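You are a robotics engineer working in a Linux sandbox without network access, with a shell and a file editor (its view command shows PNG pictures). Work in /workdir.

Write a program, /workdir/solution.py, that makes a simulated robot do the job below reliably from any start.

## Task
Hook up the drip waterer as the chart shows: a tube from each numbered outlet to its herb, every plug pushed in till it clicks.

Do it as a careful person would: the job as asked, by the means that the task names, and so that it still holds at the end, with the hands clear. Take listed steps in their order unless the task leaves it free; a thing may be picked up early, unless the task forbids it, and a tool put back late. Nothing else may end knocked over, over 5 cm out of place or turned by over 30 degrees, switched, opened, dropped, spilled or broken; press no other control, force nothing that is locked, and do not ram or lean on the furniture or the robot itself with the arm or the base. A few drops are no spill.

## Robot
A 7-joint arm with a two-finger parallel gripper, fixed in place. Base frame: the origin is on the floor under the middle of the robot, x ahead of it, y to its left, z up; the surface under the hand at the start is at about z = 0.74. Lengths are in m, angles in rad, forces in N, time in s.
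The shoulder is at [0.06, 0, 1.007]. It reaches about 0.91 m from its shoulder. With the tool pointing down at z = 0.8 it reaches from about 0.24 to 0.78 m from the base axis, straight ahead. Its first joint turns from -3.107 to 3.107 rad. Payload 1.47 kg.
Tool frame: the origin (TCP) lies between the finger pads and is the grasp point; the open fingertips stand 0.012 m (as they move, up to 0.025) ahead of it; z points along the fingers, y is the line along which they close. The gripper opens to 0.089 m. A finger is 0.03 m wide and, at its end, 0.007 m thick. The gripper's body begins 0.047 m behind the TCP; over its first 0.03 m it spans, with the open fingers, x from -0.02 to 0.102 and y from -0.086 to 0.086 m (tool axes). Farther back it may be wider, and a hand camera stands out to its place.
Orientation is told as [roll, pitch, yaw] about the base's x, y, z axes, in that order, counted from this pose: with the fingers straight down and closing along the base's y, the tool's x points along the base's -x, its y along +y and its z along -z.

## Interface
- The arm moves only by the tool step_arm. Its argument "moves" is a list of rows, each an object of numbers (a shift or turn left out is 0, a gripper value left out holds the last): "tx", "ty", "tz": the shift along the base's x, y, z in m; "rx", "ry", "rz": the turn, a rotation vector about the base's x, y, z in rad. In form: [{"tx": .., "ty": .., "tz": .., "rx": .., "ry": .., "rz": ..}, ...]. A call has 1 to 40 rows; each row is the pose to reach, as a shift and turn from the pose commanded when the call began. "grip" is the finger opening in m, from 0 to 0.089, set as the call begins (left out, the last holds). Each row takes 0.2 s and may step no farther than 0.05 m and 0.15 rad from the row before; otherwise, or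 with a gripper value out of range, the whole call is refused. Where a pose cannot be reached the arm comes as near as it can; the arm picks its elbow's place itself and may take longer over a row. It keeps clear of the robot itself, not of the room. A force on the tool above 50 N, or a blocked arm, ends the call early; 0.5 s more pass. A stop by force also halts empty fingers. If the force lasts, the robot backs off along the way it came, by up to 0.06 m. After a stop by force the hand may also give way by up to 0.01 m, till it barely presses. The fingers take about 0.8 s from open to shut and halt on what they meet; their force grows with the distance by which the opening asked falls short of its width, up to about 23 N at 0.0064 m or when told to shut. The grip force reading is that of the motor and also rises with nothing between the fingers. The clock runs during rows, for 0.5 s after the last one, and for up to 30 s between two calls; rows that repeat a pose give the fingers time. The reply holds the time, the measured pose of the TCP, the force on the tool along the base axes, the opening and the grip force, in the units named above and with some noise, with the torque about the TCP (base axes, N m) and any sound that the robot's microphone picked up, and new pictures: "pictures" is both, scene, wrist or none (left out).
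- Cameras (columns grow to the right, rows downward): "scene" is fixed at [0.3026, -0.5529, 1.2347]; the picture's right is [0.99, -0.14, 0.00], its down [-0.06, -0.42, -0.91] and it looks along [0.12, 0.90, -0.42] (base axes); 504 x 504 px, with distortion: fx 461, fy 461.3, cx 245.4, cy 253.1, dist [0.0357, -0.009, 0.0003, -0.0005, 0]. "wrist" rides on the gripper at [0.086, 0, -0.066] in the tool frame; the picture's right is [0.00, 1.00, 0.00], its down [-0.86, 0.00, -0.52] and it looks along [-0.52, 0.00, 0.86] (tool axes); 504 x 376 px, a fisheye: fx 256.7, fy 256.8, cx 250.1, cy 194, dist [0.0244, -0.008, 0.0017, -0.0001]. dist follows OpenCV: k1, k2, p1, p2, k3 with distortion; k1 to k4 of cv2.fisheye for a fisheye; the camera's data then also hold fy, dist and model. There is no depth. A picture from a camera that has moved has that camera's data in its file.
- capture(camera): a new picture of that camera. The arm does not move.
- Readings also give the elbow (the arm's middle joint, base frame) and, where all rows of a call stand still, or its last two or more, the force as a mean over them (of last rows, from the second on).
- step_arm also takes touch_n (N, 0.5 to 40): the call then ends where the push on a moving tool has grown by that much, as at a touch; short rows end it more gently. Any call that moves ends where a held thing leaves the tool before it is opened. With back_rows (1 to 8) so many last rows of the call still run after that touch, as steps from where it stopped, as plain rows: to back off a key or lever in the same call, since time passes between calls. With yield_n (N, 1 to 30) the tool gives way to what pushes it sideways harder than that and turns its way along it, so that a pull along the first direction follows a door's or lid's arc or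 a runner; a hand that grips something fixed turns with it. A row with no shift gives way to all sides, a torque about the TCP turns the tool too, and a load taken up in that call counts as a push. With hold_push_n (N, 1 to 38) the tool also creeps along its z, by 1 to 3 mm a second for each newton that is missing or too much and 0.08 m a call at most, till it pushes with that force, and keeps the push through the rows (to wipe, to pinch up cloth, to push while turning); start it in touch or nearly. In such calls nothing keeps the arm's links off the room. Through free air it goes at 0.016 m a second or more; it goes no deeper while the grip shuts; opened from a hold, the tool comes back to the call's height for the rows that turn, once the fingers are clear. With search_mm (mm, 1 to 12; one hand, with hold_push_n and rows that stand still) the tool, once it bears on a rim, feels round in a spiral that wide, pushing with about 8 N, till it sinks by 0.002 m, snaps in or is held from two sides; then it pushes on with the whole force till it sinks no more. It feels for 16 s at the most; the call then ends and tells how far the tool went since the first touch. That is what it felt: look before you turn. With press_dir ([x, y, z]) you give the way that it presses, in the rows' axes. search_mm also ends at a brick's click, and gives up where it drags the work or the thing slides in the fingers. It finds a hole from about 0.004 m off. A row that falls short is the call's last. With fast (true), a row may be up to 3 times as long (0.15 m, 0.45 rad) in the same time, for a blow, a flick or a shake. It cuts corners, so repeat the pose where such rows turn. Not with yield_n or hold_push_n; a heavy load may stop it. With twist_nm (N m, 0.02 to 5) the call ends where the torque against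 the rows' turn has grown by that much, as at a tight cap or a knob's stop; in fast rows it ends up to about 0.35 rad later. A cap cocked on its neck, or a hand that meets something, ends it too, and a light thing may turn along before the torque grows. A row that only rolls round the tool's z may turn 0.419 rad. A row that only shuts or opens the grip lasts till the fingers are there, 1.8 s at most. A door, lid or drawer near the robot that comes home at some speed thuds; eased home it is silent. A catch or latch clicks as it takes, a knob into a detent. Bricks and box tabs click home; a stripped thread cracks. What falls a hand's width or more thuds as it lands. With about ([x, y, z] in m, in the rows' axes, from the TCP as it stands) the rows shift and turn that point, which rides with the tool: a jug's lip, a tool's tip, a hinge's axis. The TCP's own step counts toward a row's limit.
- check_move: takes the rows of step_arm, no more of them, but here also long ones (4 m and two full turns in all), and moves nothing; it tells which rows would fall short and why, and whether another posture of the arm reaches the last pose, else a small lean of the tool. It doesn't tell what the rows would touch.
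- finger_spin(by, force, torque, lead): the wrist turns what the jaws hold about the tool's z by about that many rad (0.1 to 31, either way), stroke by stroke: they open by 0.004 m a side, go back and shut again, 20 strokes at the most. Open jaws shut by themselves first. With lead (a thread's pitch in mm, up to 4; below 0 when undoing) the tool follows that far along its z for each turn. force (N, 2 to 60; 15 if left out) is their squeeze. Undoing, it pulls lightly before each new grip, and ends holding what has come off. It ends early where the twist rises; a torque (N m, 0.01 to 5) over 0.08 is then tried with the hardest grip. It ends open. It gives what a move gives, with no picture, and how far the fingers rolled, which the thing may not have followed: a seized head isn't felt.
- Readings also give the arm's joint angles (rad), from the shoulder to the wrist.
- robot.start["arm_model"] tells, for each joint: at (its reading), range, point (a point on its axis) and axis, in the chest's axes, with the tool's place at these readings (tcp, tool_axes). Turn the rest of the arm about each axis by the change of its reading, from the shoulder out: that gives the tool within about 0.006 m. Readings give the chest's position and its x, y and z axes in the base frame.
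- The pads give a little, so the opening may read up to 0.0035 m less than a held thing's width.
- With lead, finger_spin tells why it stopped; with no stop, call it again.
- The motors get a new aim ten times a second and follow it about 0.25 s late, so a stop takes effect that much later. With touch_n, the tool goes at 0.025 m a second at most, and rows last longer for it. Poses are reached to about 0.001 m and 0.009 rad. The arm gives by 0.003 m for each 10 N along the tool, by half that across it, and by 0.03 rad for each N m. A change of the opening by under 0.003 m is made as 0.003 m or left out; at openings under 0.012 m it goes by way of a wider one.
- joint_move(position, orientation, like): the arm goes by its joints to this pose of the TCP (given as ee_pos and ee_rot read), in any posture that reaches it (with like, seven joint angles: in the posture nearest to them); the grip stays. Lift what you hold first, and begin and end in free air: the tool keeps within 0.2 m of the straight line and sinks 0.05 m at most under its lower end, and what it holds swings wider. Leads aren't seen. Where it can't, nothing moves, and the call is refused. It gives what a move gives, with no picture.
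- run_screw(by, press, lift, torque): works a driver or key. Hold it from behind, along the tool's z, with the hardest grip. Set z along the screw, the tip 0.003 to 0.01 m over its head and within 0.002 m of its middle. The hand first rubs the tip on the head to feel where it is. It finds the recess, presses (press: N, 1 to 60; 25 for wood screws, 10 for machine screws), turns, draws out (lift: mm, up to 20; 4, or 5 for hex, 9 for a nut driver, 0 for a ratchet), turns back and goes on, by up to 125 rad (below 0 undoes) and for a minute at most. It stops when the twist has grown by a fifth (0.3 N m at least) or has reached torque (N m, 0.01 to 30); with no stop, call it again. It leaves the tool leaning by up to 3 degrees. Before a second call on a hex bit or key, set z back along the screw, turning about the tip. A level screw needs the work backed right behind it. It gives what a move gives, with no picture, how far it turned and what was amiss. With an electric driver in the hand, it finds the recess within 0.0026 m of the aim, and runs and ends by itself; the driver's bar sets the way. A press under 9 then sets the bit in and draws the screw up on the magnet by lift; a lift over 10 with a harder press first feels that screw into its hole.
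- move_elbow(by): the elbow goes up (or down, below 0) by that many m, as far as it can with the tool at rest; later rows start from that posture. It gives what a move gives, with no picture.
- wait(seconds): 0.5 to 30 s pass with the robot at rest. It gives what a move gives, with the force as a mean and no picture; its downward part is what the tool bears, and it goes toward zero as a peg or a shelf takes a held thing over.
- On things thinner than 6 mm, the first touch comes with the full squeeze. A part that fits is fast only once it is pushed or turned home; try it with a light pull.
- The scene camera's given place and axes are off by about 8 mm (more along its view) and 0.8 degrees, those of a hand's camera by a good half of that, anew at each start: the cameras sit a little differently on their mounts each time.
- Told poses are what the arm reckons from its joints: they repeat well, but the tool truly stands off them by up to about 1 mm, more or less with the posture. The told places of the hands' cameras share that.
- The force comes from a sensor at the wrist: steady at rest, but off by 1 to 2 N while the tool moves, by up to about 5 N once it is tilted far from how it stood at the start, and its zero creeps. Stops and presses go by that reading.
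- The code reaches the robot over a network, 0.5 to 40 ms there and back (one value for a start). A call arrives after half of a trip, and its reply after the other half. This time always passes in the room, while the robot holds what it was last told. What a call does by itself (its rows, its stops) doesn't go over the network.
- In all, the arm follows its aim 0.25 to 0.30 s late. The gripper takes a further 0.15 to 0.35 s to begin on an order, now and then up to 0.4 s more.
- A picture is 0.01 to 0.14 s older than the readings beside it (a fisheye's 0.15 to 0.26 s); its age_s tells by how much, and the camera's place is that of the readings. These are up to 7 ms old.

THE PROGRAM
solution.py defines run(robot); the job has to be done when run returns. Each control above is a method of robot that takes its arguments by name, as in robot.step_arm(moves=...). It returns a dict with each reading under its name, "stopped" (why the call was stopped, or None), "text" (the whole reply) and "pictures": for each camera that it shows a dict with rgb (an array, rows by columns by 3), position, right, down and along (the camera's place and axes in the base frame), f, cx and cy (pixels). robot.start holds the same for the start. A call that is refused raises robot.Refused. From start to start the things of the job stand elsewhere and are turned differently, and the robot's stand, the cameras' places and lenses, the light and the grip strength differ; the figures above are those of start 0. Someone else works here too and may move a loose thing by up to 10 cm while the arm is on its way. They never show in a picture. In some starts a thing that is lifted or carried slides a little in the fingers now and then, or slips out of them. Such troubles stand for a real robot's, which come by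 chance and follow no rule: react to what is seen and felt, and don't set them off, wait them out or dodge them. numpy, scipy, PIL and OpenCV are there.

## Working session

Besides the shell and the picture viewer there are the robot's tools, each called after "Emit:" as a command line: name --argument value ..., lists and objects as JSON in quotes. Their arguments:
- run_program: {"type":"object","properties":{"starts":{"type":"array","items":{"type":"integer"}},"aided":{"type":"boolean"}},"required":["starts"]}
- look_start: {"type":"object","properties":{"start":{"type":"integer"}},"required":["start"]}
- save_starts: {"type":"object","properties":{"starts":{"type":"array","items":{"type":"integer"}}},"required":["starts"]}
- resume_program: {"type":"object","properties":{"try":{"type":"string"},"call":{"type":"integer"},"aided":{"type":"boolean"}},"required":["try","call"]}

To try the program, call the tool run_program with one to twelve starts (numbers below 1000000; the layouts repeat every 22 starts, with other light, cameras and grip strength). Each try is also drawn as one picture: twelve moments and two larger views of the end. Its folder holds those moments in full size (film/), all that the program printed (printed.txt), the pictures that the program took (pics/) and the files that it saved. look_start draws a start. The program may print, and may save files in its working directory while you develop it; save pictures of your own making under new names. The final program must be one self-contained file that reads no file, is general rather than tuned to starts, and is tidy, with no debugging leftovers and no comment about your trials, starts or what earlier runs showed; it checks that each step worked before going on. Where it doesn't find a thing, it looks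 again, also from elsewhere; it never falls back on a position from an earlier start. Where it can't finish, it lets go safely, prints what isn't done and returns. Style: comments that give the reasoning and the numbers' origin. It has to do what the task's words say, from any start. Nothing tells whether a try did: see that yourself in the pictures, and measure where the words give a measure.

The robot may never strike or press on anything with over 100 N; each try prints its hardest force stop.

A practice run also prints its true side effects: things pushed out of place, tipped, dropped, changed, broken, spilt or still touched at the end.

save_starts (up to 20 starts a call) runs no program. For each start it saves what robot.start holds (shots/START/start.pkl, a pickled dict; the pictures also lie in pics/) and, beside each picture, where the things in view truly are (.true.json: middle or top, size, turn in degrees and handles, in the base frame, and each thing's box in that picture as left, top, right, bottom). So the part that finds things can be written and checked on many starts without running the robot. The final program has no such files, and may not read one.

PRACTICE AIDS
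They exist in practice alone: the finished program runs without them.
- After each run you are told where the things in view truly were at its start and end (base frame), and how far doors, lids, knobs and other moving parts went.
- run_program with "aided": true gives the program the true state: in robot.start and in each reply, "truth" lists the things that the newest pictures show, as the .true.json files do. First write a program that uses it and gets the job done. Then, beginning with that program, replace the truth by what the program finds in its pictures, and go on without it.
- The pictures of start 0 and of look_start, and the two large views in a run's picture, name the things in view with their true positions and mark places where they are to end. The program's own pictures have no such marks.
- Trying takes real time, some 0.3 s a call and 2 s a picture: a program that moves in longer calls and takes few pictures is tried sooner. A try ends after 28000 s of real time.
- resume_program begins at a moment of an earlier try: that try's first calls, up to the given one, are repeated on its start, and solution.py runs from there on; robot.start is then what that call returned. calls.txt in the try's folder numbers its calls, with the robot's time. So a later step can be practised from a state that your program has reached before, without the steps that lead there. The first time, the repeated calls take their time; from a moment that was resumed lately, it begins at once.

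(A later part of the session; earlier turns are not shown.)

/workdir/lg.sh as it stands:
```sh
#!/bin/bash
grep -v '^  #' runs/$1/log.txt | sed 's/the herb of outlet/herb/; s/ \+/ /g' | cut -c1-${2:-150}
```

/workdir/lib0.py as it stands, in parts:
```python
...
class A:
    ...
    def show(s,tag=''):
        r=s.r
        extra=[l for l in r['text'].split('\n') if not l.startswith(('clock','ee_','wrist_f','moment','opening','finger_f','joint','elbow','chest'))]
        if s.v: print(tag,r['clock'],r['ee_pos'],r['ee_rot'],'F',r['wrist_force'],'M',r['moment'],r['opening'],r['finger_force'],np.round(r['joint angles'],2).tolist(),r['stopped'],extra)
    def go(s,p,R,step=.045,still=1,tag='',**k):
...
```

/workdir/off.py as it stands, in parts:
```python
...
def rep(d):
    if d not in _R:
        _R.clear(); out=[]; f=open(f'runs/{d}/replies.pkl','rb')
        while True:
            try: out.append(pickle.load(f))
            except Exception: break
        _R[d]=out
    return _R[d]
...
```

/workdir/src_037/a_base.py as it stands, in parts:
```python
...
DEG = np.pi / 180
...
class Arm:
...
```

Emit:
run_program --starts '[44,45,46,47,58,60,62,63,64]' --aided true

```text
start 44: the program ran to its end; ended at 1335 s after 380 calls; force stops 0; side effects: none; picture: runs/037_start44/film.png
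truly, at the start (base frame, m): drip tube middle [0.283, 0.233, 0.743]; tube plug middle [0.245, 0.529, 0.747], turned 9.0 degrees; tube plug middle [0.302, -0.064, 0.747], turned -176.0 degrees; drip tube middle [0.259, 0.435, 0.745]; tube plug middle [0.278, 0.731, 0.747], turned 3.0 degrees; tube plug middle [0.237, 0.138, 0.747], turned -180.0 degrees; drip tube middle [0.327, 0.364, 0.743]; tube plug middle [0.343, 0.662, 0.747], turned -3.0 degrees; tube plug middle [0.312, 0.066, 0.747], turned 177.0 degrees; drip tube middle [0.374, 0.219, 0.743]; tube plug middle [0.357, 0.517, 0.747], turned 3.0 degrees; tube plug middle [0.391, -0.079, 0.747], turned -176.0 degrees; drip tube middle [0.405, 0.284, 0.743]; tube plug middle [0.394, 0.582, 0.747], turned 2.0 degrees; tube plug middle [0.415, -0.015, 0.747], turned -177.0 degrees; long herb box middle [0.542, 0.033, 0.826], turned -97.0 degrees
truly, at the end (base frame, m): drip tube middle [0.333, 0.223, 0.77]; tube plug middle [0.473, 0.392, 0.801], turned -78.0 degrees; tube plug middle [0.454, 0.044, 0.802], turned -103.0 degrees; drip tube middle [0.329, 0.244, 0.77]; tube plug middle [0.48, 0.272, 0.801], turned -81.0 degrees; tube plug middle [0.468, 0.153, 0.802], turned -103.0 degrees; drip tube middle [0.339, 0.481, 0.767]; tube plug middle [0.446, 0.674, 0.802], turned 93.0 degrees; tube plug middle [0.474, 0.352, 0.803], turned 13.0 degrees; drip tube middle [0.365, 0.171, 0.777]; tube plug middle [0.477, 0.312, 0.801], turned -83.0 degrees; tube plug middle [0.441, -0.065, 0.802], turned -104.0 degrees; drip tube middle [0.339, 0.451, 0.772]; tube plug middle [0.454, 0.556, 0.802], turned 82.0 degrees; tube plug middle [0.47, 0.431, 0.802], turned -79.0 degrees; short herb box middle [0.54,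 0.624, 0.826], turned -86.0 degrees
All five tubes are plugged in as the chart shows.

start 45: the program ran to its end; ended at 1496 s after 469 calls; force stops 0; side effects: none; picture: runs/037_start45/film.png
truly, at the start (base frame, m): drip tube middle [0.326, 0.157, 0.743]; tube plug middle [0.315, 0.455, 0.747], turned 2.0 degrees; tube plug middle [0.336, -0.141, 0.747], turned -178.0 degrees; drip tube middle [0.271, 0.253, 0.743]; tube plug middle [0.27, 0.552, 0.747], turned 0.0 degrees; tube plug middle [0.272, -0.045, 0.747], turned -179.0 degrees; drip tube middle [0.384, 0.187, 0.743]; tube plug middle [0.394, 0.485, 0.747], turned -2.0 degrees; tube plug middle [0.374, -0.111, 0.747], turned 178.0 degrees; drip tube middle [0.358, 0.321, 0.743]; tube plug middle [0.35, 0.62, 0.747], turned 2.0 degrees; tube plug middle [0.341, 0.024, 0.747], turned -9.0 degrees; drip tube middle [0.415, 0.25, 0.743]; tube plug middle [0.415, 0.549, 0.747], turned 0.0 degrees; tube plug middle [0.415, -0.048, 0.747], turned -179.0 degrees; long herb box middle [0.535, -0.004, 0.826], turned -94.0 degrees
truly, at the end (base frame, m): drip tube middle [0.343, 0.202, 0.771]; tube plug middle [0.458, 0.335, 0.802], turned -90.0 degrees; tube plug middle [0.446, 0.002, 0.802], turned -98.0 degrees; drip tube middle [0.28, 0.296, 0.751]; tube plug middle [0.279, 0.583, 0.748], turned -14.0 degrees; tube plug middle [0.394, 0.033, 0.75], turned -120.0 degrees; drip tube middle [0.332, 0.101, 0.769]; tube plug middle [0.458, 0.255, 0.801], turned -87.0 degrees; tube plug middle [0.439, -0.107, 0.802], turned -101.0 degrees; drip tube middle [0.331, 0.401, 0.768]; tube plug middle [0.442, 0.592, 0.801], turned 102.0 degrees; tube plug middle [0.458, 0.294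, 0.803], turned 88.0 degrees; drip tube middle [0.356, 0.341, 0.779]; tube plug middle [0.471, 0.476, 0.802], turned 95.0 degrees; tube plug middle [0.458, 0.374, 0.802], turned 92.0 degrees; long herb box middle [0.536, -0.004, 0.826], turned -94.0 degrees
Stopped: dev cap.
Not done: the tube from outlet 5 to its herb.

start 46: the program ran to its end; ended at 1363 s after 393 calls; force stops 0; side effects: none; picture: runs/037_start46/film.png
truly, at the start (base frame, m): drip tube middle [0.302, 0.206, 0.743]; tube plug middle [0.321, 0.504, 0.747], turned -4.0 degrees; tube plug middle [0.284, -0.092, 0.747], turned 177.0 degrees; drip tube middle [0.363, 0.343, 0.743]; tube plug middle [0.398, 0.639, 0.747], turned -5.0 degrees; tube plug middle [0.331, 0.048, 0.747], turned -178.0 degrees; drip tube middle [0.35, 0.254, 0.746]; tube plug middle [0.368, 0.549, 0.747], turned 166.0 degrees; tube plug middle [0.351, -0.044, 0.747], turned -7.0 degrees; drip tube middle [0.44, 0.137, 0.743]; tube plug middle [0.423, 0.435, 0.747], turned 3.0 degrees; tube plug middle [0.457, -0.161, 0.747], turned -176.0 degrees; drip tube middle [0.467, 0.243, 0.743]; tube plug middle [0.453, 0.541, 0.747], turned 2.0 degrees; tube plug middle [0.481, -0.055, 0.747], turned -177.0 degrees
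truly, at the end (base frame, m): drip tube middle [0.385, 0.239, 0.778]; tube plug middle [0.5, 0.215, 0.802], turned -88.0 degrees; tube plug middle [0.496, 0.107, 0.802], turned -92.0 degrees; drip tube middle [0.393, 0.101, 0.782]; tube plug middle [0.498, 0.254, 0.801], turned -77.0 degrees; tube plug middle [0.502, -0.112, 0.802], turned -96.0 degrees; drip tube middle [0.396, 0.352, 0.777]; tube plug middle [0.503, 0.49, 0.802], turned -83.0 degrees; tube plug middle [0.492, 0.374, 0.801], turned -87.0 degrees; drip tube middle [0.383, 0.411, 0.768]; tube plug middle [0.492, 0.609, 0.802], turned 95.0 degrees; tube plug middle [0.496, 0.294, 0.803], turned 89.0 degrees; drip tube middle [0.374, 0.151, 0.769]; tube plug middle [0.494, 0.334, 0.802], turned 92.0 degrees; tube plug middle [0.499, -0.003, 0.802], turned 89.0 degrees; long herb box middle [0.589, -0.001, 0.826], turned -89.0 degrees
All five tubes are plugged in as the chart shows.

start 47: the program ran to its end; ended at 1366 s after 390 calls; force stops 0; side effects: none; picture: runs/037_start47/film.png
truly, at the start (base frame, m): drip tube middle [0.296, 0.129, 0.743]; tube plug middle [0.223, 0.418, 0.747], turned 13.0 degrees; tube plug middle [0.361, -0.163, 0.747], turned -170.0 degrees; drip tube middle [0.303, 0.167, 0.746]; tube plug middle [0.324, 0.464, 0.749], turned -158.0 degrees; tube plug middle [0.264, -0.129, 0.748], turned -25.0 degrees; drip tube middle [0.326, 0.219, 0.745]; tube plug middle [0.333, 0.517, 0.747], turned 2.0 degrees; tube plug middle [0.293, -0.077, 0.748], turned 174.0 degrees; drip tube middle [0.369, 0.347, 0.743]; tube plug middle [0.371, 0.645, 0.747], turned -1.0 degrees; tube plug middle [0.367, 0.048, 0.747], turned -180.0 degrees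; drip tube middle [0.402, 0.234, 0.743]; tube plug middle [0.414, 0.533, 0.747], turned -3.0 degrees; tube plug middle [0.391, -0.064, 0.747], turned 178.0 degrees
truly, at the end (base frame, m): drip tube middle [0.295, 0.147, 0.771]; tube plug middle [0.457, 0.197, 0.802], turned -86.0 degrees; tube plug middle [0.429, 0.107, 0.802], turned -92.0 degrees; drip tube middle [0.322, 0.374, 0.771]; tube plug middle [0.464, 0.501, 0.801], turned -84.0 degrees; tube plug middle [0.439, 0.355, 0.802], turned -80.0 degrees; drip tube middle [0.343, 0.403, 0.77]; tube plug middle [0.446, 0.619, 0.802], turned 100.0 degrees; tube plug middle [0.448, 0.275, 0.803], turned 93.0 degrees; drip tube middle [0.326, 0.085, 0.769]; tube plug middle [0.453, 0.236, 0.801], turned -80.0 degrees; tube plug middle [0.438, -0.112, 0.802], turned -93.0 degrees; drip tube middle [0.307, 0.165, 0.767]; tube plug middle [0.444, 0.315, 0.801], turned -81.0 degrees; tube plug middle [0.433, -0.003, 0.801], turned -96.0 degrees; short herb box middle [0.543, 0.577, 0.826], turned -81.0 degrees
All five tubes are plugged in as the chart shows.

start 58: the program ran to its end; ended at 811 s after 270 calls; force stops 0; side effects: none; picture: runs/037_start58/film.png
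truly, at the start (base frame, m): drip tube middle [0.354, 0.122, 0.746]; tube plug middle [0.467, 0.389, 0.747], turned -38.0 degrees; tube plug middle [0.335, -0.17, 0.747], turned -175.0 degrees; drip tube middle [0.313, 0.209, 0.746]; tube plug middle [0.298, 0.501, 0.747], turned 7.0 degrees; tube plug middle [0.227, -0.062, 0.73], turned 151.0 degrees; drip tube middle [0.363, 0.24, 0.743]; tube plug middle [0.364, 0.539, 0.747], turned 0.0 degrees; tube plug middle [0.363, -0.058, 0.747], turned -180.0 degrees; drip tube middle [0.501, 0.31, 0.746]; tube plug middle [0.438, 0.6, 0.747], turned -167.0 degrees; tube plug middle [0.521, 0.016, 0.747], turned -5.0 degrees; drip tube middle [0.524, 0.139, 0.745]; tube plug middle [0.512, 0.436, 0.747], turned -175.0 degrees; tube plug middle [0.495, -0.155, 0.748], turned -35.0 degrees
truly, at the end (base frame, m): drip tube middle [0.345, 0.085, 0.746]; tube plug middle [0.329, 0.382, 0.748], turned 5.0 degrees; tube plug middle [0.324, -0.211, 0.748], turned 173.0 degrees; drip tube middle [0.338, 0.16, 0.747]; tube plug middle [0.305, 0.457, 0.748], turned 6.0 degrees; tube plug middle [0.364, -0.136, 0.748], turned -170.0 degrees; drip tube middle [0.394, 0.381, 0.768]; tube plug middle [0.521, 0.569, 0.801], turned 101.0 degrees; tube plug middle [0.516, 0.254, 0.802], turned 99.0 degrees; drip tube middle [0.423, 0.213, 0.745]; tube plug middle [0.46, 0.508, 0.748], turned 172.0 degrees; tube plug middle [0.443, -0.078, 0.748], turned 17.0 degrees; drip tube middle [0.432, 0.038, 0.768]; tube plug middle [0.488, 0.233, 0.793], turned 64.0 degrees; tube plug middle [0.563, -0.165, 0.801], turned 85.0 degrees; long herb box middle [0.647, -0.052, 0.826], turned -88.0 degrees
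Stopped: dev cap.
Not done: the tube from outlet 1 to its herb.
Not done: the tube from outlet 2 to its herb.
Not done: the tube from outlet 4 to its herb.
Not done: the tube from outlet 5 to its herb.

start 60: the program ran to its end; ended at 1332 s after 389 calls; force stops 0; side effects: none; picture: runs/037_start60/film.png
truly, at the start (base frame, m): drip tube middle [0.23, -0.267, 0.743]; tube plug middle [0.521, -0.201, 0.747], turned -79.0 degrees; tube plug middle [-0.061, -0.328, 0.747], turned 99.0 degrees; drip tube middle [0.451, -0.249, 0.745]; tube plug middle [0.747, -0.285, 0.747], turned 85.0 degrees; tube plug middle [0.171, -0.16, 0.747], turned -120.0 degrees; drip tube middle [0.339, -0.289, 0.745]; tube plug middle [0.631, -0.35, 0.747], turned 73.0 degrees; tube plug middle [0.044, -0.244, 0.747], turned -99.0 degrees; drip tube middle [0.412, -0.383, 0.743]; tube plug middle [0.711, -0.377, 0.747], turned -91.0 degrees; tube plug middle [0.114, -0.388, 0.747], turned -93.0 degrees; drip tube middle [0.27, -0.386, 0.745]; tube plug middle [0.566, -0.423, 0.747], turned 79.0 degrees; tube plug middle [-0.027, -0.373, 0.747], turned -91.0 degrees
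truly, at the end (base frame, m): drip tube middle [0.435, -0.269, 0.774]; tube plug middle [0.55, -0.418, 0.802], turned -8.0 degrees; tube plug middle [0.419, -0.373, 0.802], turned -154.0 degrees; drip tube middle [0.289, -0.27, 0.783]; tube plug middle [0.262, -0.394, 0.801], turned 2.0 degrees; tube plug middle [0.175, -0.399, 0.802], turned -16.0 degrees; drip tube middle [0.176, -0.251, 0.789]; tube plug middle [0.301, -0.389, 0.801], turned -2.0 degrees; tube plug middle [-0.035, -0.333, 0.802], turned -13.0 degrees; drip tube middle [0.471, -0.303, 0.765]; tube plug middle [0.67, -0.418, 0.802], turned 0.0 degrees; tube plug middle [0.34, -0.383, 0.803], turned 3.0 degrees; drip tube middle [0.254, -0.242, 0.767]; tube plug middle [0.381, -0.378, 0.801], turned -173.0 degrees; tube plug middle [0.069, -0.367, 0.802], turned 162.0 degrees; short herb box middle [0.613, -0.507, 0.826], turned -180.0 degrees
All five tubes are plugged in as the chart shows.

start 62: the program ran to its end; ended at 1179 s after 335 calls; force stops 0; side effects: none; picture: runs/037_start62/film.png
truly, at the start (base frame, m): drip tube middle [0.295, 0.192, 0.743]; tube plug middle [0.296, 0.491, 0.747], turned -1.0 degrees; tube plug middle [0.293, -0.106, 0.747], turned -180.0 degrees; drip tube middle [0.354, 0.329, 0.743]; tube plug middle [0.346, 0.627, 0.747], turned 1.0 degrees; tube plug middle [0.362, 0.03, 0.747], turned -178.0 degrees; drip tube middle [0.453, 0.173, 0.747]; tube plug middle [0.535, 0.459, 0.747], turned 165.0 degrees; tube plug middle [0.422, -0.119, 0.747], turned 7.0 degrees; drip tube middle [0.463, 0.312, 0.743]; tube plug middle [0.437, 0.609, 0.747], turned 4.0 degrees; tube plug middle [0.479, 0.014, 0.747], turned 177.0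 degrees; drip tube middle [0.437, 0.199, 0.745]; tube plug middle [0.506, 0.473, 0.748], turned -47.0 degrees; tube plug middle [0.475, -0.091, 0.747], turned -168.0 degrees; drip waterer middle [0.63, 0.314, 0.816], turned -88.0 degrees
truly, at the end (base frame, m): drip tube middle [0.389, 0.168, 0.77]; tube plug middle [0.529, 0.231, 0.801], turned -81.0 degrees; tube plug middle [0.548, 0.114, 0.802], turned -102.0 degrees; drip tube middle [0.381, 0.441, 0.77]; tube plug middle [0.536, 0.515, 0.802], turned 74.0 degrees; tube plug middle [0.523, 0.39, 0.802], turned -95.0 degrees; drip tube middle [0.398, 0.182, 0.767]; tube plug middle [0.525, 0.35, 0.802], turned -86.0 degrees; tube plug middle [0.531, 0.005, 0.801], turned -105.0 degrees; drip tube middle [0.409, 0.438, 0.768]; tube plug middle [0.525, 0.634, 0.802], turned 96.0 degrees; tube plug middle [0.526, 0.31, 0.802], turned 91.0 degrees; drip tube middle [0.412, 0.117, 0.77]; tube plug middle [0.528, 0.271, 0.801], turned -86.0 degrees; tube plug middle [0.516, -0.103, 0.802], turned -104.0 degrees; short herb box middle [0.619, 0.586, 0.826], turned -84.0 degrees
All five tubes are plugged in as the chart shows.

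start 63: the program ran to its end; ended at 1160 s after 317 calls; force stops 0; side effects: none; picture: runs/037_start63/film.png
truly, at the start (base frame, m): drip tube middle [0.253, -0.198, 0.743]; tube plug middle [0.551, -0.205, 0.747], turned -92.0 degrees; tube plug middle [-0.046, -0.191, 0.747], turned 89.0 degrees; drip tube middle [0.353, -0.234, 0.743]; tube plug middle [0.651, -0.212, 0.747], turned -86.0 degrees; tube plug middle [0.055, -0.255, 0.747], turned 95.0 degrees; drip tube middle [0.205, -0.29, 0.743]; tube plug middle [0.503, -0.269, 0.747], turned -86.0 degrees; tube plug middle [-0.092, -0.312, 0.747], turned 95.0 degrees; drip tube middle [0.324, -0.308, 0.743]; tube plug middle [0.622, -0.3, 0.747], turned -89.0 degrees; tube plug middle [0.026, -0.317, 0.747], turned 92.0 degrees; drip tube middle [0.268, -0.348, 0.743]; tube plug middle [0.567, -0.343, 0.747], turned -89.0 degrees; tube plug middle [-0.03, -0.354, 0.747], turned 91.0 degrees; long herb box middle [0.04, -0.51, 0.826], turned 171.0 degrees
truly, at the end (base frame, m): drip tube middle [0.215, -0.287, 0.77]; tube plug middle [0.269, -0.434, 0.801], turned -174.0 degrees; tube plug middle [0.162, -0.44, 0.802], turned 165.0 degrees; drip tube middle [0.458, -0.296, 0.771]; tube plug middle [0.535, -0.455, 0.802], turned 6.0 degrees; tube plug middle [0.428, -0.432, 0.802], turned 6.0 degrees; drip tube middle [0.158, -0.302, 0.768]; tube plug middle [0.309, -0.432, 0.801], turned -173.0 degrees; tube plug middle [-0.054, -0.406, 0.802], turned 162.0 degrees; drip tube middle [0.231, -0.296, 0.767]; tube plug middle [0.389, -0.433, 0.802], turned -175.0 degrees; tube plug middle [0.054, -0.422, 0.801], turned 156.0 degrees; drip tube middle [0.448, -0.301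, 0.766]; tube plug middle [0.645, -0.409, 0.801], turned -138.0 degrees; tube plug middle [0.348, -0.433, 0.802], turned -171.0 degrees; short herb box middle [0.627, -0.513, 0.826], turned -157.0 degrees
All five tubes are plugged in as the chart shows.

start 64: the program ran to its end; ended at 875 s after 292 calls; force stops 0; side effects: none; picture: runs/037_start64/film.png
truly, at the start (base frame, m): drip tube middle [0.344, 0.207, 0.743]; tube plug middle [0.33, 0.505, 0.747], turned 2.0 degrees; tube plug middle [0.358, -0.091, 0.747], turned -177.0 degrees; drip tube middle [0.377, 0.308, 0.744]; tube plug middle [0.369, 0.606, 0.747], turned 2.0 degrees; tube plug middle [0.383, 0.009, 0.747], turned -179.0 degrees; drip tube middle [0.461, 0.402, 0.745]; tube plug middle [0.519, 0.694, 0.748], turned -23.0 degrees; tube plug middle [0.4, 0.11, 0.748], turned -173.0 degrees; drip tube middle [0.471, 0.23, 0.743]; tube plug middle [0.454, 0.528, 0.747], turned 2.0 degrees; tube plug middle [0.484, -0.068, 0.747], turned -178.0 degrees; drip tube middle [0.471, 0.311, 0.748]; tube plug middle [0.454, 0.602, 0.748], turned 13.0 degrees; tube plug middle [0.381, 0.036, 0.758], turned 143.0 degrees
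truly, at the end (base frame, m): drip tube middle [0.344, 0.207, 0.743]; tube plug middle [0.33, 0.505, 0.747], turned 3.0 degrees; tube plug middle [0.358, -0.091, 0.747], turned -177.0 degrees; drip tube middle [0.374, 0.308, 0.743]; tube plug middle [0.369, 0.606, 0.748], turned 0.0 degrees; tube plug middle [0.373, 0.009, 0.747], turned -2.0 degrees; drip tube middle [0.464, 0.463, 0.767]; tube plug middle [0.588, 0.657, 0.802], turned -85.0 degrees; tube plug middle [0.57, 0.356, 0.802], turned -89.0 degrees; drip tube middle [0.439, 0.158, 0.764]; tube plug middle [0.569, 0.317, 0.802], turned -95.0 degrees; tube plug middle [0.541, -0.046, 0.801], turned -108.0 degrees; drip tube middle [0.433, 0.291, 0.759]; tube plug middle [0.423, 0.583, 0.748], turned -170.0 degrees; tube plug middle [0.554, 0.063, 0.801], turned 84.0 degrees; short herb box middle [0.682, 0.607, 0.826], turned -86.0 degrees
Stopped: dev cap.
Not done: the tube from outlet 1 to its herb.
Not done: the tube from outlet 2 to its herb.
Not done: the tube from outlet 5 to its herb.
```

```bash
cd /workdir && cp -r src src_037 && cat > ov.sh <<'EOF'
#!/bin/bash
./lg.sh $1 ${2:-130} | grep -v '^twist\|^cube\|^felt\|^in hand\|^touch\|^grip\|^enter\|^free\|^close\|^mount' | sed 's/boxes.*//; s/views \([0-9]*\) hid/v\1 h/; s/, '"''"')/)/g; s/== next /> /' | awk '/^stock/{printf "\n%s %s %s %s", $2,$3,$4,$5; next} {printf " | %s", $0}'; echo
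EOF
chmod +x ov.sh; for s in 45 58 64; do echo ==== $s; ./ov.sh 037_start$s; done; for s in 44 46 47 60 62 63; do echo ==== $s; ./ov.sh 037_start$s | grep 'SETB\|rearr\|WRONG\|unplug\|ratchet'; done
```

```text
==== 45

1 v6 h 0 | > herb 4 [-0.095 -0.412 0.746] -93 0.0
2 v6 h 0 | > outlet 4 [-0.072 0.089 0.745] 78 1.0 | rearrange 0 [(0.72, 'top'), (1.77, 3), (2.63, 46), (2.64, 52), (2.7, 'topX'), (2.87, 10), (3.0, 44), (4.36, 37), (4.48, 26), (5.31 | by top [-0.0083 -0.0391 0. ] 0
3 v6 h 0 | > herb 3 [-0.122 0.317 0.746] 92 0.0
4 v6 h 0 | > outlet 3 [-0.122 -0.224 0.746] -76 0.87 | rearrange 0 [(0.22, 'top'), (1.72, 'topX'), (2.49, 21), (3.59, 34), (3.94, 24), (4.3, 38), (5.1, 16), (5.46, 3), (6.84, 45)] | by top [0.029 0.0077 0. ] 9
5 v6 h 0 | > herb 2 [-0.054 -0.348 0.746] -90 0.0 | SETBACK a plug did not click into herb 2
6 v6 h 0 | > herb 2 [-0.033 -0.298 0.793] -7 0.0 | SETBACK a tube caught on the way
7 v6 h 0 | > herb 2 [-0.133 -0.442 0.746] -90 0.0
8 v6 h 0 | > outlet 2 [-0.153 0.173 0.746] 93 0.42
9 v6 h 0 | > herb 1 [-0.056 0.2 0.747] 72 0.0
10 v6 h 0 | > outlet 1 [-0.097 -0.347 0.747] -80 0.0 | SETBACK a plug did not click into outlet 1
11 v6 h 0 | > outlet 1 [-0.074 0.073 0.751] 54 1.0 | rearrange 0 [(1.0, 'top')] | by top [-0.0808 0.0597 0. ] 29 | SETBACK a plug could not be gripped anew
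12 v6 h 0 | > outlet 1 [-0.15 0.088 0.75 ] 65 1.0 | rearrange 0 [(0.25, 'top')] | by top [-0.0144 0.0399 0. ] 9 | SETBACK a plug could not be gripped anew
13 v6 h 0 | > outlet 1 [-0.184 0.086 0.748] 68 1.0 | rearrange 0 [(0.32, 'top'), (3.74, 45), (4.16, 44), (4.63, 3), (5.28, 22), (6.15, 16), (6.73, 24), (7.23, 31)] | by top [0.0311 0.0523 0. ] -3 | SETBACK a plug could not be gripped anew
14 v6 h 0 | > outlet 1 [-0.165 0.091 0.748] 64 0.62
15 v6 h 0 | > herb 5 [-0.21 -0.346 0.746] -79 0.0 | SETBACK a plug did not click into herb 5
==== 58

1 v6 h 0 | > None [-0.318 -0.298 0.728] -128 None | rearrange 0 [(1.48, 'topX'), (3.01, 'topX'), (3.32, 8), (3.86, 40), (3.9, 10), (3.92, 45), (4.03, 52), (4.11, 59), (5.83, 17), (6. | by top [ 0.1402 -0.0797 0. ] 42
2 v6 h 0 | > herb 3 [-0.146 0.292 0.746] 86 0.0
3 v6 h 0 | > outlet 3 [-0.164 -0.185 0.747] -87 0.31 | rearrange 0 [(0.13, 'top'), (1.62, 'topX'), (2.31, 28), (2.35, 31), (2.41, 38), (2.92, 3), (3.18, 23), (3.24, 45), (4.96, 16)] | by top [0.0299 0.002 0. ] 9
4 v6 h 0 | > herb 4 [-0.057 -0.407 0.748] -107 0.0
5 v6 h 0 | > outlet 4 [-0.046 0.083 0.747] 65 1.0 | rearrange 0 [(0.59, 'top'), (2.51, 'topX'), (4.95, 12), (5.16, 45), (5.18, 17), (5.25, 44), (5.36, 29), (6.34, 37)] | by top [-0.067 -0.0039 0. ] 18 | SETBACK a plug did not click into outlet 4
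6 v6 h 0 | > outlet 4 [-0.03 -0.016 0.778] -8 1.0 | rearrange 0 [(3.8, 14), (5.06, 17), (5.36, 45), (5.48, 44), (5.8, 25), (6.09, 37)] | by tube [-0.125 -0.054 0.756] [ 0.0876 -0.2057 0. ] 0.9571 -0.009 0.014 | SETBACK a tube could not be gripped
7 v6 h 0 | > outlet 4 [-0.042 -0.021 0.79 ] -18 1.0 | rearrange 0 [(3.45, 14), (5.49, 17), (5.79, 27), (5.95, 45), (5.95, 44), (6.33, 37)] | by tube [-0.13 -0.056 0.746] [ 0.0864 -0.2257 0. ] 0.7005 0.0 0.014 | SETBACK a tube could not be gripped
8 v6 h 0 | > outlet 4 [-0.041 -0.019 0.791] -17 1.0 | rearrange 1 [(3.06, 15), (4.12, 17), (5.45, 46), (5.91, 44), (6.39, 24), (7.03, 33)] | by tube [-0.13 -0.057 0.754] [ 0.0876 -0.2057 0. ] 0.6377 0.0015 0.014 | SETBACK a tube could not be gripped
9 v6 h 0 | > outlet 4 [-0.041 -0.019 0.792] -17 1.0 | rearrange 2 [(2.81, 14), (4.24, 17), (5.67, 46), (6.06, 24), (6.26, 44), (7.12, 37)] | by tube [-0.131 -0.074 0.749] [ 0.0876 -0.2057 0. ] 0.6658 0.002 0.014 | SETBACK a tube could not be gripped
10 v6 h 0 | > outlet 4 [-0.041 -0.019 0.791] -17 1.0 | rearrange 3 [(2.84, 14), (4.6, 17), (5.8, 46), (6.16, 44), (6.17, 24), (7.43, 37)] | by tube [-0.122 -0.3 0.759] [ 0.0114 -0.141 0. ] 0.967 0.001 0.014 | SETBACK a tube could not be gripped
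11 v6 h 0 | > outlet 4 [-0.041 -0.019 0.791] -18 1.0 | rearrange 4 [(2.79, 14), (4.88, 17), (6.09, 44), (6.18, 31), (6.36, 27)] | by tube [-0.128 -0.19 0.743] [-0.1368 -0.2722 0. ] 1.0 0.0005 0.014 | SETBACK a tube could not be gripped
==== 64

1 v6 h 0 | > herb 3 [-0.09 0.322 0.749] 85 0.0
2 v6 h 0 | > outlet 3 [-0.162 -0.221 0.747] -91 1.0 | rearrange 0 [(0.53, 'top'), (1.98, 'topX'), (4.97, 9), (5.06, 27), (5.41, 10), (5.77, 23), (6.22, 31), (6.85, 47), (7.16, 44)] | by top [0.1 0. 0. ] 29
3 v6 h 0 | > herb 4 [-0.077 -0.434 0.746] -85 0.0
4 v6 h 0 | > outlet 4 [-0.171 0.096 0.747] 89 0.0
5 v6 h 0 | > herb 2 [-0.155 -0.34 0.745] -94 1.0 | rearrange 0 [(1.22, 'top'), (1.77, 7), (1.81, 10), (1.97, 17), (2.69, 'topX'), (3.46, 65), (3.97, 33), (5.37, 24), (5.51, 58), (5. | SETBACK a plug could not be picked out
6 v6 h 0 | > herb 2 [-0.177 -0.342 0.746] -100 1.0 | rearrange 0 [(1.26, 'top'), (2.16, 10), (2.16, 9), (2.47, 17), (2.73, 'topX'), (3.89, 65), (4.72, 33), (6.18, 24), (6.28, 58), (6. | by top [0.0737 0.0191 0. ] 21 | SETBACK a plug did not click into herb 2
7 v6 h 0 | == unplug herb 2 | SETBACK the plug in herb 2 could not be gripped
8 v6 h 0 | == unplug herb 2 | SETBACK the plug in herb 2 could not be gripped
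9 v6 h 0 | == unplug herb 2 | SETBACK the plug in herb 2 could not be gripped
10 v6 h 0 | == unplug herb 2 | SETBACK the plug in herb 2 could not be gripped
11 v6 h 0 | == unplug herb 2 | SETBACK the plug in herb 2 could not be gripped
==== 44
4 v6 h 0 | > outlet 3 [-0.17 -0.176 0.747] -82 1.0 | rearrange 0 [(0.18, 'top'), (1.64, 'topX'), (2.64, 25), (2.67, 12), (3.14, 31), (3.14, 9), (3.55, 47), (3.88, 38), (3.94, 23)] | by top [ 0.0411 -0.0038 0. ] 13
5 v6 h 0 | > herb 2 [-0.067 -0.367 0.746] -88 0.0 | SETBACK a plug did not click into herb 2
9 v6 h 0 | > outlet 1 [-0.12 -0.309 0.746] -86 1.0 | rearrange 0 [(0.88, 5), (0.96, 10), (1.18, 17), (1.51, 45), (1.59, 52), (1.88, 24), (2.13, 44), (2.18, 'top'), (3.68, 'topX'), (4. | by tube [-0.124 -0.246 0.743] [0.0195 0.0801 0. ] 0.8978 0.0 0.021
==== 46
2 v6 h 0 | > outlet 4 [-0.147 0.094 0.747] 73 1.0 | rearrange 0 [(0.21, 'top'), (2.64, 'topX'), (3.73, 53), (4.49, 51), (4.69, 7), (4.81, 11), (5.29, 17), (7.15, 24), (7.33, 44), (7. | by top [0.0316 0.0014 0. ] -9
5 v6 h 0 | > herb 2 [-0.03 -0.346 0.748] -88 0.0 | SETBACK a plug did not click into herb 2
6 v6 h 0 | > herb 2 [-0.021 -0.295 0.789] -2 1.0 | rearrange 0 [(1.53, 6), (1.63, 48), (1.78, 59), (1.84, 10), (2.26, 52), (4.13, 38), (4.21, 37), (4.93, 17), (5.35, 24)] | by tube [-0.084 -0.287 0.76 ] [-0.1028 -0.1784 0. ] 0.6827 -0.002 0.021
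8 v6 h 0 | > outlet 2 [-0.071 0.131 0.747] 93 1.0 | rearrange 1 [(0.08, 'top'), (0.76, 3), (1.32, 31), (1.46, 10), (1.59, 25), (1.66, 'topX'), (3.27, 23), (3.87, 38), (5.01, 45)] | by top [-0.03 -0.0013 0. ] 9
==== 47
6 v6 h 0 | > outlet 3 [-0.169 -0.209 0.747] -92 1.0 | rearrange 0 [(0.55, 'top'), (2.01, 'topX'), (4.76, 51), (5.03, 6), (5.72, 18), (5.74, 10), (6.85, 29), (6.96, 44), (7.26, 32)] | by top [0.0602 0.0086 0. ] 18 | SETBACK a tube caught on the way
11 v6 h 0 | > outlet 5 [-0.288 0.111 0.733] 122 1.0 | rearrange 0 [(1.43, 6), (1.48, 10), (2.62, 32), (2.73, 38), (3.07, 45), (4.02, 30), (4.42, 17)] | by tube [-0.249 0.05 0.743] [ 0.0807 -0.0793 0. ] 0.4234 -0.0005 0.021
12 v6 h 0 | > outlet 5 [-0.165 0.134 0.762] 42 1.0 | rearrange 0 [(0.11, 'top'), (3.14, 'topX'), (5.24, 4), (6.05, 22), (6.12, 24), (6.46, 16), (7.35, 31), (7.75, 38), (7.82, 52), (7. | by top [-0.0396 0.0451 0. ] 18
==== 60
4 v6 h 0 | > outlet 3 [ 0.006 -0.164 0.747] -66 1.0 | rearrange 0 [(1.16, 'top'), (1.52, 24), (1.65, 31), (1.73, 38), (1.85, 18), (2.23, 'topX'), (3.42, 16), (4.37, 52), (4.6, 50)] | by top [-0.0772 -0.0233 0. ] -24
5 v6 h 0 | > herb 2 [-0.061 -0.362 0.748] -77 1.0 | rearrange 0 [(0.26, 'top'), (1.8, 'topX'), (3.69, 32), (3.83, 52), (3.84, 29), (3.93, 20), (4.11, 3), (4.14, 42), (4.38, 45), (4.4 | by top [-0.0908 -0.0516 0. ] -29 | SETBACK a plug could not be gripped anew
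6 v6 h 0 | > herb 2 [-0.118 -0.397 0.747] -95 1.0 | rearrange 0 [(3.26, 3), (3.36, 'topX'), (3.61, 10), (6.08, 65), (7.69, 35), (7.7, 20), (8.3, 27), (8.57, 53), (8.96, 43)] | by tube [-0.114 -0.351 0.748] [-0.0614 0.2196 0. ] 0.8495 -0.0015 0.014
7 v6 h 0 | > herb 2 [-0.182 -0.177 0.747] -100 1.0 | rearrange 0 [(1.72, 'top'), (3.18, 'topX'), (4.73, 51), (4.73, 7), (5.21, 52), (6.77, 65), (7.11, 44), (7.42, 10), (7.43, 30), (7. | by top [ 0.0296 -0.0051 0. ] 9
10 v6 h 0 | > outlet 1 [-0.109 -0.28 0.746] -69 1.0 | rearrange 0 [(0.9, 'top'), (1.01, 7), (1.02, 10), (1.26, 25), (2.33, 23), (2.98, 'topX'), (3.62, 31), (3.96, 48), (5.05, 41)] | by top [-0.0024 0.0854 0. ] 9
11 v6 h 0 | > herb 5 [-0.239 -0.191 0.746] -99 1.0 | rearrange 0 [(0.91, 'top'), (2.8, 'topX'), (4.03, 8), (4.86, 10), (5.71, 31), (5.86, 50), (5.87, 52), (6.04, 59), (6.41, 30), (7.2 | by top [0.1044 0.0264 0. ] 29
==== 62
2 v6 h 0 | > outlet 4 [-0.071 0.108 0.747] 74 1.0 | rearrange 0 [(0.16, 'top'), (2.2, 'topX'), (4.07, 8), (4.85, 11), (5.29, 17), (7.04, 25), (7.14, 32), (7.27, 38), (7.36, 45), (7.4 | by top [-0.0564 -0.0146 0. ] 16
10 v6 h 0 | > outlet 5 [-0.238 0.228 0.747] 74 1.0 | rearrange 0 [(0.16, 'top'), (1.3, 19), (1.44, 24), (1.9, 31), (2.08, 14), (4.01, 5), (4.41, 38), (4.94, 45), (5.53, 52)] | by top [0.0125 0.0484 0. ] 0
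==== 63
8 v6 h 0 | > outlet 1 [-0.19 -0.322 0.748] -87 0.85 | rearrange 0 [(0.76, 'top'), (2.28, 'topX'), (3.87, 44), (3.88, 45), (4.55, 3), (5.51, 14), (5.71, 28), (5.84, 17), (6.99, 37)] | by top [0.0618 0.1148 0. ] 21
```

```bash
cd /workdir && for s in 44 45 46 47 58 60 62 63 64; do grep '^  #' runs/037_start$s/log.txt | tail -1 | grep -o ' t[0-9]*/[0-9]*'; ls -l --time-style=+%H:%M runs/037_start$s/log.txt runs/037_start$s/map01.png | awk '{printf "%s ",$6}'; done; echo; cat ins.py; df -h /workdir | tail -1; du -sh runs
```

```text
 t1335/2912
05:13 04:25  t1496/3237
05:17 04:25  t1363/3043
05:14 04:25  t1366/3243
05:18 04:25  t811/1481
04:48 04:25  t1332/3201
05:17 04:25  t1179/2609
05:07 04:24  t1160/2502
05:05 04:25  t875/1831
04:54 04:25 
import sys,re
for d in sys.argv[1:]:
    print('---',d); cur=None; name=''
    def flush():
        global cur
        if cur: print(name,' '.join(cur))
        cur=None
    for l in open(f'runs/{d}/log.txt'):
        if l.startswith('== next'): flush(); name=('H' if 'herb' in l else 'O')+re.search(r'outlet (\d)',l).group(1)
        if l.startswith('enter'): flush(); cur=[]
        if l.startswith(('enter','twist')) and cur is not None:
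            v=[float(x) for x in re.findall(r'-?\d+\.\d*',l)]
            cur.append('%.0f/%.1f'%(v[0],-v[3])+('(%.0f,%.0f)'%(v[4],v[5]) if max(abs(v[4]),abs(v[5]))>2 else '')+('*' if 'snap' in l else ''))
    flush()
/dev/vda        252G  4.0G   78G   5% /
2.3G	runs
```

```bash
cd /workdir && python ins.py 037_start44 037_start45 037_start46 037_start58 037_start64 | cut -c1-260
```

```text
--- 037_start44
H4 -6/4.0 -4/5.8 -4/6.3 -3/7.4 -1/5.9 0/7.4(-1,2)*
O4 -5/3.5 -4/5.1 -2/4.6 -1/4.3 1/6.4*
H3 -6/4.5 -5/5.0 -4/6.0 -3/7.0 -2/7.3 -1/6.3*
O3 -6/5.1 -5/4.8 -4/6.3 -4/8.2 -3/6.0 -1/6.4*
H2 -7/6.9(0,3) -4/-0.3(-0,2)
H2 -6/3.3 -4/4.1 -3/7.1(-1,3) -1/5.9 0/4.7 2/7.5(0,3) 3/4.3 5/6.6*
O2 -6/4.6 -4/3.9 -3/5.9 -2/5.5 -0/5.7*
H1 -6/4.0 -5/4.0 -4/6.2 -2/6.2 -1/6.0*
O1 -7/6.1(-3,1) -5/4.3 -4/5.7 -3/7.8 -3/7.3 -2/7.2 -2/9.0 0/9.3(-1,2) 2/6.4*
H5 -6/5.8(-1,3) -5/4.8 -4/5.4 -1/2.0 1/4.6*
O5 -6/3.3(-2,1) -4/5.8 -4/5.0 -1/5.0 0/6.1*
--- 037_start45
H4 -5/4.5 -4/7.5 -4/4.8 -2/5.9 -0/5.9*
O4 -6/3.9 -4/4.3 -3/6.5 -2/6.5 -1/6.8 1/6.9*
H3 -6/5.1 -5/4.9 -3/5.9 -0/3.5 1/3.8*
O3 -6/5.2 -5/4.9 -5/6.1 -4/7.7 -2/6.1 -1/6.0*
H2 -6/4.2 -2/-0.0
H2 -5/3.6 -4/6.2(-1,2) -3/5.3 -2/8.6(-0,3) -1/5.0 1/6.9*
O2 -5/5.0 -5/4.5 -4/5.9 -2/6.3 -1/5.7*
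H1 -6/4.3 -4/4.6 -4/5.8 -2/5.8 -1/7.7*
O1 -5/0.5 -3/-0.3
O1 -8/9.0 -8/7.3 -8/6.5 -8/8.5 -7/8.8 -7/7.9 -7/9.7 -6/9.7 -5/9.6 -4/9.1(0,-2) -2/8.8(2,-3) 1/9.2*
H5 -10/-0.2 -7/-0.1
--- 037_start46
H4 -6/4.2 -5/4.8 -4/7.4 -2/5.9 -1/5.6*
O4 -6/4.0 -5/5.2 -4/5.9 -2/6.0 -1/5.7*
H3 -6/4.1 -5/5.7 -5/6.4 -4/5.8 -2/5.6 -1/7.3*
O3 -6/5.5 -5/5.1 -4/7.1 -3/6.9 -2/6.5 -1/7.8*
H2 -4/0.2 -2/0.1
H2 -5/6.4(-1,3) -5/5.0 -4/7.2 -2/3.4 1/1.5(-0,2) 2/3.0*
O2 -6/5.0 -5/6.2 -4/5.9 -3/6.0 -2/6.8 -0/6.2*
H5 -6/7.1(-1,3) -5/3.8 -4/7.3(0,3) -2/5.8 -1/4.6*
O5 -6/3.6 -4/4.9 -3/4.6 -2/4.8 0/4.4*
H1 -6/3.2 -5/5.3 -4/5.0 -2/5.5 -0/5.8*
O1 -7/6.6(-3,1) -6/5.2(-2,2) -5/6.3(-2,2) -4/6.2 -3/6.6 -2/9.0 -1/6.3 1/9.0*
--- 037_start58Traceback (most recent call last):
  File "/workdir/ins.py", line 9, in <module>
    if l.startswith('== next'): flush(); name=('H' if 'herb' in l else 'O')+re.search(r'outlet (\d)',l).group(1)
                                                                            ^^^^^^^^^^^^^^^^^^^^^^^^^^^^^^^^^
AttributeError: 'NoneType' object has no attribute 'group'
```

```bash
cd /workdir && cat > seg.sh <<'EOF'
#!/bin/bash
# seg.sh run k [from-pattern] : log between stock k and k+1, calls shortened
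awk -v k=$2 '$1=="stock"{p=($2==k)} p' runs/$1/log.txt | sed "s/ j \[[^]]*\]//; s/'about': \[[^]]*\]/ab/; s/t\([0-9]*\)\/[0-9]*/t\1/; s/ \+/ /g; s/'//g; s/the herb of outlet/herb/" | sed -n "/${3:-== }/,/${4:-SETBACK}/p" | cut -c1-${5:-125}
EOF
chmod +x seg.sh; sed -i "s/re.search(r'outlet (\\\\d)',l).group(1)/(re.search(r'outlet (\\\\d)',l) or '--')[1]/" ins.py; ./seg.sh 037_start44 5 '^grip'; echo; ./seg.sh 037_start46 5 '^grip' | head -24
```

```text
grip 0.0148
 #154 step n21 {touch_n: 8} PIC t530 [0.381, 0.0515, 0.8686] F [0.0, 0.1, -0.3] o 0.0148 
in hand 0.69 -0.0 0.0
cube 0.24 [ 0.3 -2.5]
 #155 step n5 {touch_n: 6} PIC t533 [0.4201, 0.045, 0.8483] F [-0.2, 0.3, -0.1] o 0.0148 
cube 0.47 [-0. 2.1]
 #156 step n6 {touch_n: 4} t535 [0.4336, 0.0464, 0.8485] F [0.1, 0.1, -0.4] o 0.0148 
 #157 step n34 {touch_n: 1} t540 [0.4338, 0.0466, 0.8399] F [0.1, 0.3, -0.2] o 0.0148 stopped in row 21: the force on the too
felt -0.5
 #158 step n9 t542 [0.4243, 0.0464, 0.825] F [0.0, 0.1, -0.1] o 0.0148 
 #159 step n34 {ab} t550 [0.4335, 0.0454, 0.8246] F [-6.7, 1.1, 2.9] o 0.0136 
enter [-7.1 -0.5 -0.8] [-6.9 0.3 3.4]
 #160 step n34 {ab} t552 [0.4372, 0.0486, 0.8263] F [0.3, 0.0, 1.9] o 0.0 stopped in row 12: the held thing left the tool; th
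twist [-3.7 -0.2 1.3] [ 0.3 -0. 2.1] None
 #161 step n7 {touch_n: 6} t554 [0.434, 0.049, 0.8269] F [0.0, 0.1, -0.2] o 0.0 
 #162 step n7 {touch_n: np.float64(6.052576617138174)} t556 [0.4294, 0.05, 0.8262] F [0.0, -0.1, -0.2] o 0.0 
 #163 step n7 {touch_n: 6} t558 [0.4256, 0.05, 0.8262] F [0.3, 0.1, -0.6] o 0.0 
 #164 step n7 {touch_n: 6} t560 [0.4216, 0.0511, 0.8268] F [0.1, -0.1, -0.1] o 0.0 
 #165 step n13 {touch_n: 8} PIC t564 [0.3801, 0.0511, 0.8677] F [0.0, 0.0, 0.2] o 0.0 
SETBACK a plug did not click into herb 2

grip 0.0148
 #149 step n20 {touch_n: 8} t519 [0.4023, -0.0043, 0.8687] F [0.4, 0.4, -0.3] o 0.0148 
 #150 step n3 {touch_n: 8} PIC t521 [0.4268, -0.0043, 0.8691] F [0.3, 0.5, -0.2] o 0.0148 
in hand 0.52 0.9 0.4
cube 0.24 [0.2 0.5]
 #151 step n5 {touch_n: 6} PIC t524 [0.4663, -0.0029, 0.8484] F [0.3, 0.1, -0.1] o 0.0148 
cube 0.48 [-0.4 0. ]
 #152 step n6 {touch_n: 4} t526 [0.4786, -0.0019, 0.8493] F [0.1, 0.3, -0.4] o 0.0148 
 #153 step n35 {touch_n: 1} t530 [0.4789, -0.002, 0.8398] F [0.1, -0.1, 0.4] o 0.0148 stopped in row 20: the force on the too
felt -0.8
 #154 step n9 t533 [0.4694, -0.0027, 0.8244] F [0.1, 0.2, -0.3] o 0.0148 
 #155 step n34 {ab} t540 [0.4812, -0.0026, 0.8257] F [0.2, 0.5, -0.1] o 0.0 stopped in row 34: the held thing left the tool; 
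enter [-4.4 -0.6 0.9] [-0.2 0.2 0.2]
 #156 step n34 {ab} t547 [0.4833, -0.0021, 0.8255] F [0.4, 0.1, -0.1] o 0.0 
twist [-2.3 -0.1 0.7] [-0.1 -0.2 0.2] None
 #157 step n6 {touch_n: np.float64(6.05457142363887)} t549 [0.4787, -0.0029, 0.8256] F [0.3, 0.3, -0.2] o 0.0 
 #158 step n6 {touch_n: np.float64(6.121745110669222)} t551 [0.4758, -0.003, 0.8255] F [0.4, 0.5, -0.1] o 0.0 
 #159 step n6 {touch_n: np.float64(6.1963668458949925)} t553 [0.4713, -0.003, 0.8257] F [0.2, 0.1, -0.3] o 0.0 
 #160 step n6 {touch_n: np.float64(6.164025949780706)} t554 [0.4671, -0.0028, 0.8258] F [0.2, 0.2, -0.1] o 0.0 
 #161 step n9 {touch_n: 8} PIC t558 [0.4257, -0.0038, 0.8676] F [0.2, 0.4, -0.1] o 0.0 
SETBACK a plug did not click into herb 2
```

```bash
cd /workdir && cat > ins2.py <<'EOF'
import sys,re
from off import *
for d in sys.argv[1:]:
    print('---',d); R=rep(d); name='';n=0;out=[]
    for l in open(f'runs/{d}/log.txt'):
        if l.startswith('  #'): n=int(l.split()[0][1:])
        if l.startswith('== next'): name=('H' if 'herb' in l else 'O')+(re.search(r'outlet (\d)',l) or '--')[1]
        if l.startswith('in hand'): ih=l.split()[3]
        if l.startswith('felt'): fe=l.split()[1]
        if l.startswith('enter'):
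            a=Arm(type('R',(),dict(start=R[n][2]))()); p=a.pose
            out.append([name,'L%.0f R%.0f'%(p.lean/DEG,p.roll/DEG),'ih',ih,'f',fe,'ff%.0f'%R[n-1][2]['finger_force'],'o %.1f'%(R[n-1][2]['opening']*1000)])
        if l.startswith(('enter','twist')) and out:
            v=[float(x) for x in re.findall(r'-?\d+\.\d*',l)]
            out[-1].append('%.1f'%(R[n][2]['opening']*1000)+('(%+.0f)'%v[5] if abs(v[5])>1.5 else '')+('*' if 'snap' in l else ''))
    for o in out: print(' '.join(o)[:150])
EOF
python ins2.py 037_start44 037_start45 037_start46 037_start58 037_start64 037_start60
```

```text
--- 037_start44
H4 L15 R0 ih -0.0 f -0.4 ff24 o 14.8 14.8 14.8 14.8 14.8 14.8 14.8(+2)*
O4 L15 R0 ih 0.3 f -0.5 ff24 o 14.8 14.8 14.8 14.8 14.8(-2) 14.8*
H3 L15 R36 ih -0.0 f 0.0 ff24 o 14.8 14.8 14.8 14.8 14.8 14.4(+2) 14.4*
O3 L15 R-0 ih -0.3 f -0.8 ff24 o 14.8 14.8 14.8(+2) 14.8 14.8 14.8 14.8*
H2 L14 R-0 ih -0.0 f -0.5 ff24 o 14.8 13.6(+3) 0.0(+2)
H2 L19 R0 ih -0.9 f -7.2 ff24 o 14.4 14.4(-2) 14.4 14.4(+3) 14.4 14.4 14.4(+3) 14.4 14.4*
O2 L15 R-0 ih -0.6 f -0.2 ff24 o 14.4 14.4 14.4 14.4 14.4 14.4*
H1 L14 R-0 ih 0.3 f -0.1 ff24 o 14.8 14.8 14.8 14.8 14.8 14.8*
O1 L20 R-0 ih -0.3 f -6.4 ff24 o 14.4 14.4 14.4 14.4 14.4 14.4 14.4(+2) 14.4(+2) 14.4(+2) 14.4*
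H5 L15 R-0 ih -0.6 f 0.7 ff24 o 14.8 14.8(+3) 14.8 14.8 14.8 14.8*
O5 L15 R-1 ih -0.0 f 0.3 ff24 o 14.4 14.4 14.4 14.4 14.4 14.4*
--- 037_start45
H4 L15 R0 ih 1.2 f -0.3 ff27 o 14.9 14.9 14.9(+2) 14.9 14.9 14.9*
O4 L15 R-1 ih -1.2 f -1.9 ff27 o 14.9 14.9 14.9 14.9 14.9 14.9 14.9*
H3 L15 R12 ih -0.6 f 0.2 ff26 o 14.9 14.9 14.9 14.9 14.9 14.9*
O3 L15 R-0 ih 0.3 f 0.3 ff27 o 14.3 14.3(+2) 14.3 14.3 14.3 14.3 14.3*
H2 L14 R-0 ih 1.2 f -0.7 ff27 o 14.3 13.6 0.0
H2 L18 R-0 ih 0.3 f -5.6 ff26 o 14.9 14.9 14.9(+2) 14.9 14.3(+3) 14.3 14.3*
O2 L15 R-0 ih -0.0 f 0.2 ff27 o 14.9 14.9 14.9 14.9 14.9 14.9*
H1 L15 R0 ih 0.6 f -0.6 ff27 o 14.9 14.9 14.9 14.9 14.9 14.9*
O1 L15 R-7 ih 0.6 f -2.0 ff27 o 14.3 0.0 0.0
O1 L14 R-1 ih -0.9 f 1.9 ff27 o 14.3 14.3 14.3 14.3 14.3 14.3 14.3 14.3 14.3 14.3 14.3(-2) 14.3(-3) 14.3*
H5 L15 R-3 ih 1.2 f -2.6 ff27 o 14.3 0.0 0.0
--- 037_start46
H4 L14 R-0 ih 0.3 f 0.1 ff28 o 14.8 14.8 14.8 14.8 14.8 14.8*
O4 L15 R-0 ih -0.9 f 0.8 ff27 o 14.4 14.4 14.4(+2) 14.4 14.4 14.4*
H3 L15 R24 ih -0.3 f 0.9 ff28 o 14.8 14.8 14.8 14.8 14.8 14.8 14.8*
O3 L14 R-1 ih 0.9 f 0.3 ff28 o 14.8 14.8 14.8 14.8(+2) 14.8 14.8 14.8(+2)*
H2 L15 R0 ih 0.9 f -0.8 ff28 o 14.8 0.0 0.0
H2 L15 R0 ih 0.6 f 0.6 ff28 o 14.8 14.8(+3) 14.8 14.8 14.4 14.4(+2) 14.4*
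O2 L15 R-0 ih -0.6 f 0.5 ff28 o 14.4 14.4 14.4 14.4(+2) 14.4 14.4(+2) 14.4*
H5 L14 R-1 ih 0.3 f -1.5 ff28 o 14.4 14.4(+3) 14.4 14.4(+3) 14.4(+2) 14.4*
O5 L15 R-0 ih 0.9 f 0.5 ff28 o 14.8 14.8 14.8 14.8 14.8 14.8*
H1 L14 R-0 ih -0.0 f 0.3 ff28 o 14.8 14.8 14.8 14.8 14.8 14.8*
O1 L20 R-0 ih -0.3 f -6.5 ff28 o 14.8 14.8 14.8(+2) 14.8(+2) 14.8 14.8 14.8 14.8 14.8*
--- 037_start58
H3 L15 R24 ih 0.9 f 0.2 ff24 o 15.1 14.8 14.8 14.8(+2) 14.8 14.8*
O3 L15 R-0 ih -0.3 f 0.2 ff24 o 14.8 14.8(+2) 14.8 14.8 14.8 14.8 14.8 14.3*
H4 L15 R0 ih 0.3 f -2.5 ff24 o 14.8 14.8(+2) 14.3(+2) 14.3(+2) 14.3(+3) 14.3 14.3(+2) 14.3 14.3(+2) 14.3*
O4 L14 R-1 ih 1.8 f -1.2 ff24 o 15.1 14.0(+2) 0.0(+2)
--- 037_start64
H3 L39 R36 ih -0.3 f -1.9 ff27 o 14.5 14.5 14.5 14.5 14.5 14.5 14.5 14.5 14.5 14.5 14.5*
O3 L15 R0 ih 1.2 f 0.3 ff27 o 14.8 14.8 14.8 14.8(+2) 14.8 14.8 14.5*
H4 L15 R-0 ih 1.8 f -0.1 ff27 o 14.5 14.5(+2) 14.5 14.5 14.5(+2) 14.5 14.5 14.5*
O4 L15 R-0 ih 2.1 f -1.5 ff27 o 14.8 14.8 14.8 14.8 14.8 14.8 14.8*
H2 L14 R-1 ih 1.2 f 1.3 ff27 o 14.8 14.8 14.8 13.9(+4) 0.0(+7) 0.0
--- 037_start60
H4 L15 R0 ih 1.5 f 0.7 ff22 o 14.4 14.4(+2) 14.4 14.4 14.4 14.4*
O4 L14 R-0 ih -0.3 f 0.4 ff22 o 14.8 14.8(+4) 14.8 14.8 14.8*
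H3 L15 R24 ih -0.0 f 0.1 ff22 o 14.8 14.8 14.8 14.4 14.4 14.4 14.4*
O3 L16 R-0 ih 0.3 f 0.8 ff22 o 14.8 14.8 14.8 14.8 14.8 14.8 14.8*
H2 L15 R-0 ih -0.6 f 0.5 ff22 o 14.4 14.4(+2) 14.4 14.4 14.4 14.4*
O2 L15 R-0 ih -0.9 f -0.2 ff22 o 14.8 14.8 14.8(+2) 14.8(+3) 14.8(+2) 14.8(+3) 14.8*
H1 L15 R-0 ih -1.2 f -0.1 ff22 o 14.8 14.8 14.8 14.8 14.8(+2) 14.8 14.8*
O1 L15 R-0 ih 0.6 f 1.1 ff22 o 14.8 14.8 14.8 14.8 14.8 14.8*
H5 L15 R-0 ih -0.0 f 1.1 ff22 o 14.4 14.4(+2) 14.4(+2) 14.4 14.4*
O5 L15 R0 ih -0.3 f 0.1 ff22 o 14.8 14.8 14.8(+2) 14.8(+3) 14.8 14.8 14.8*
```

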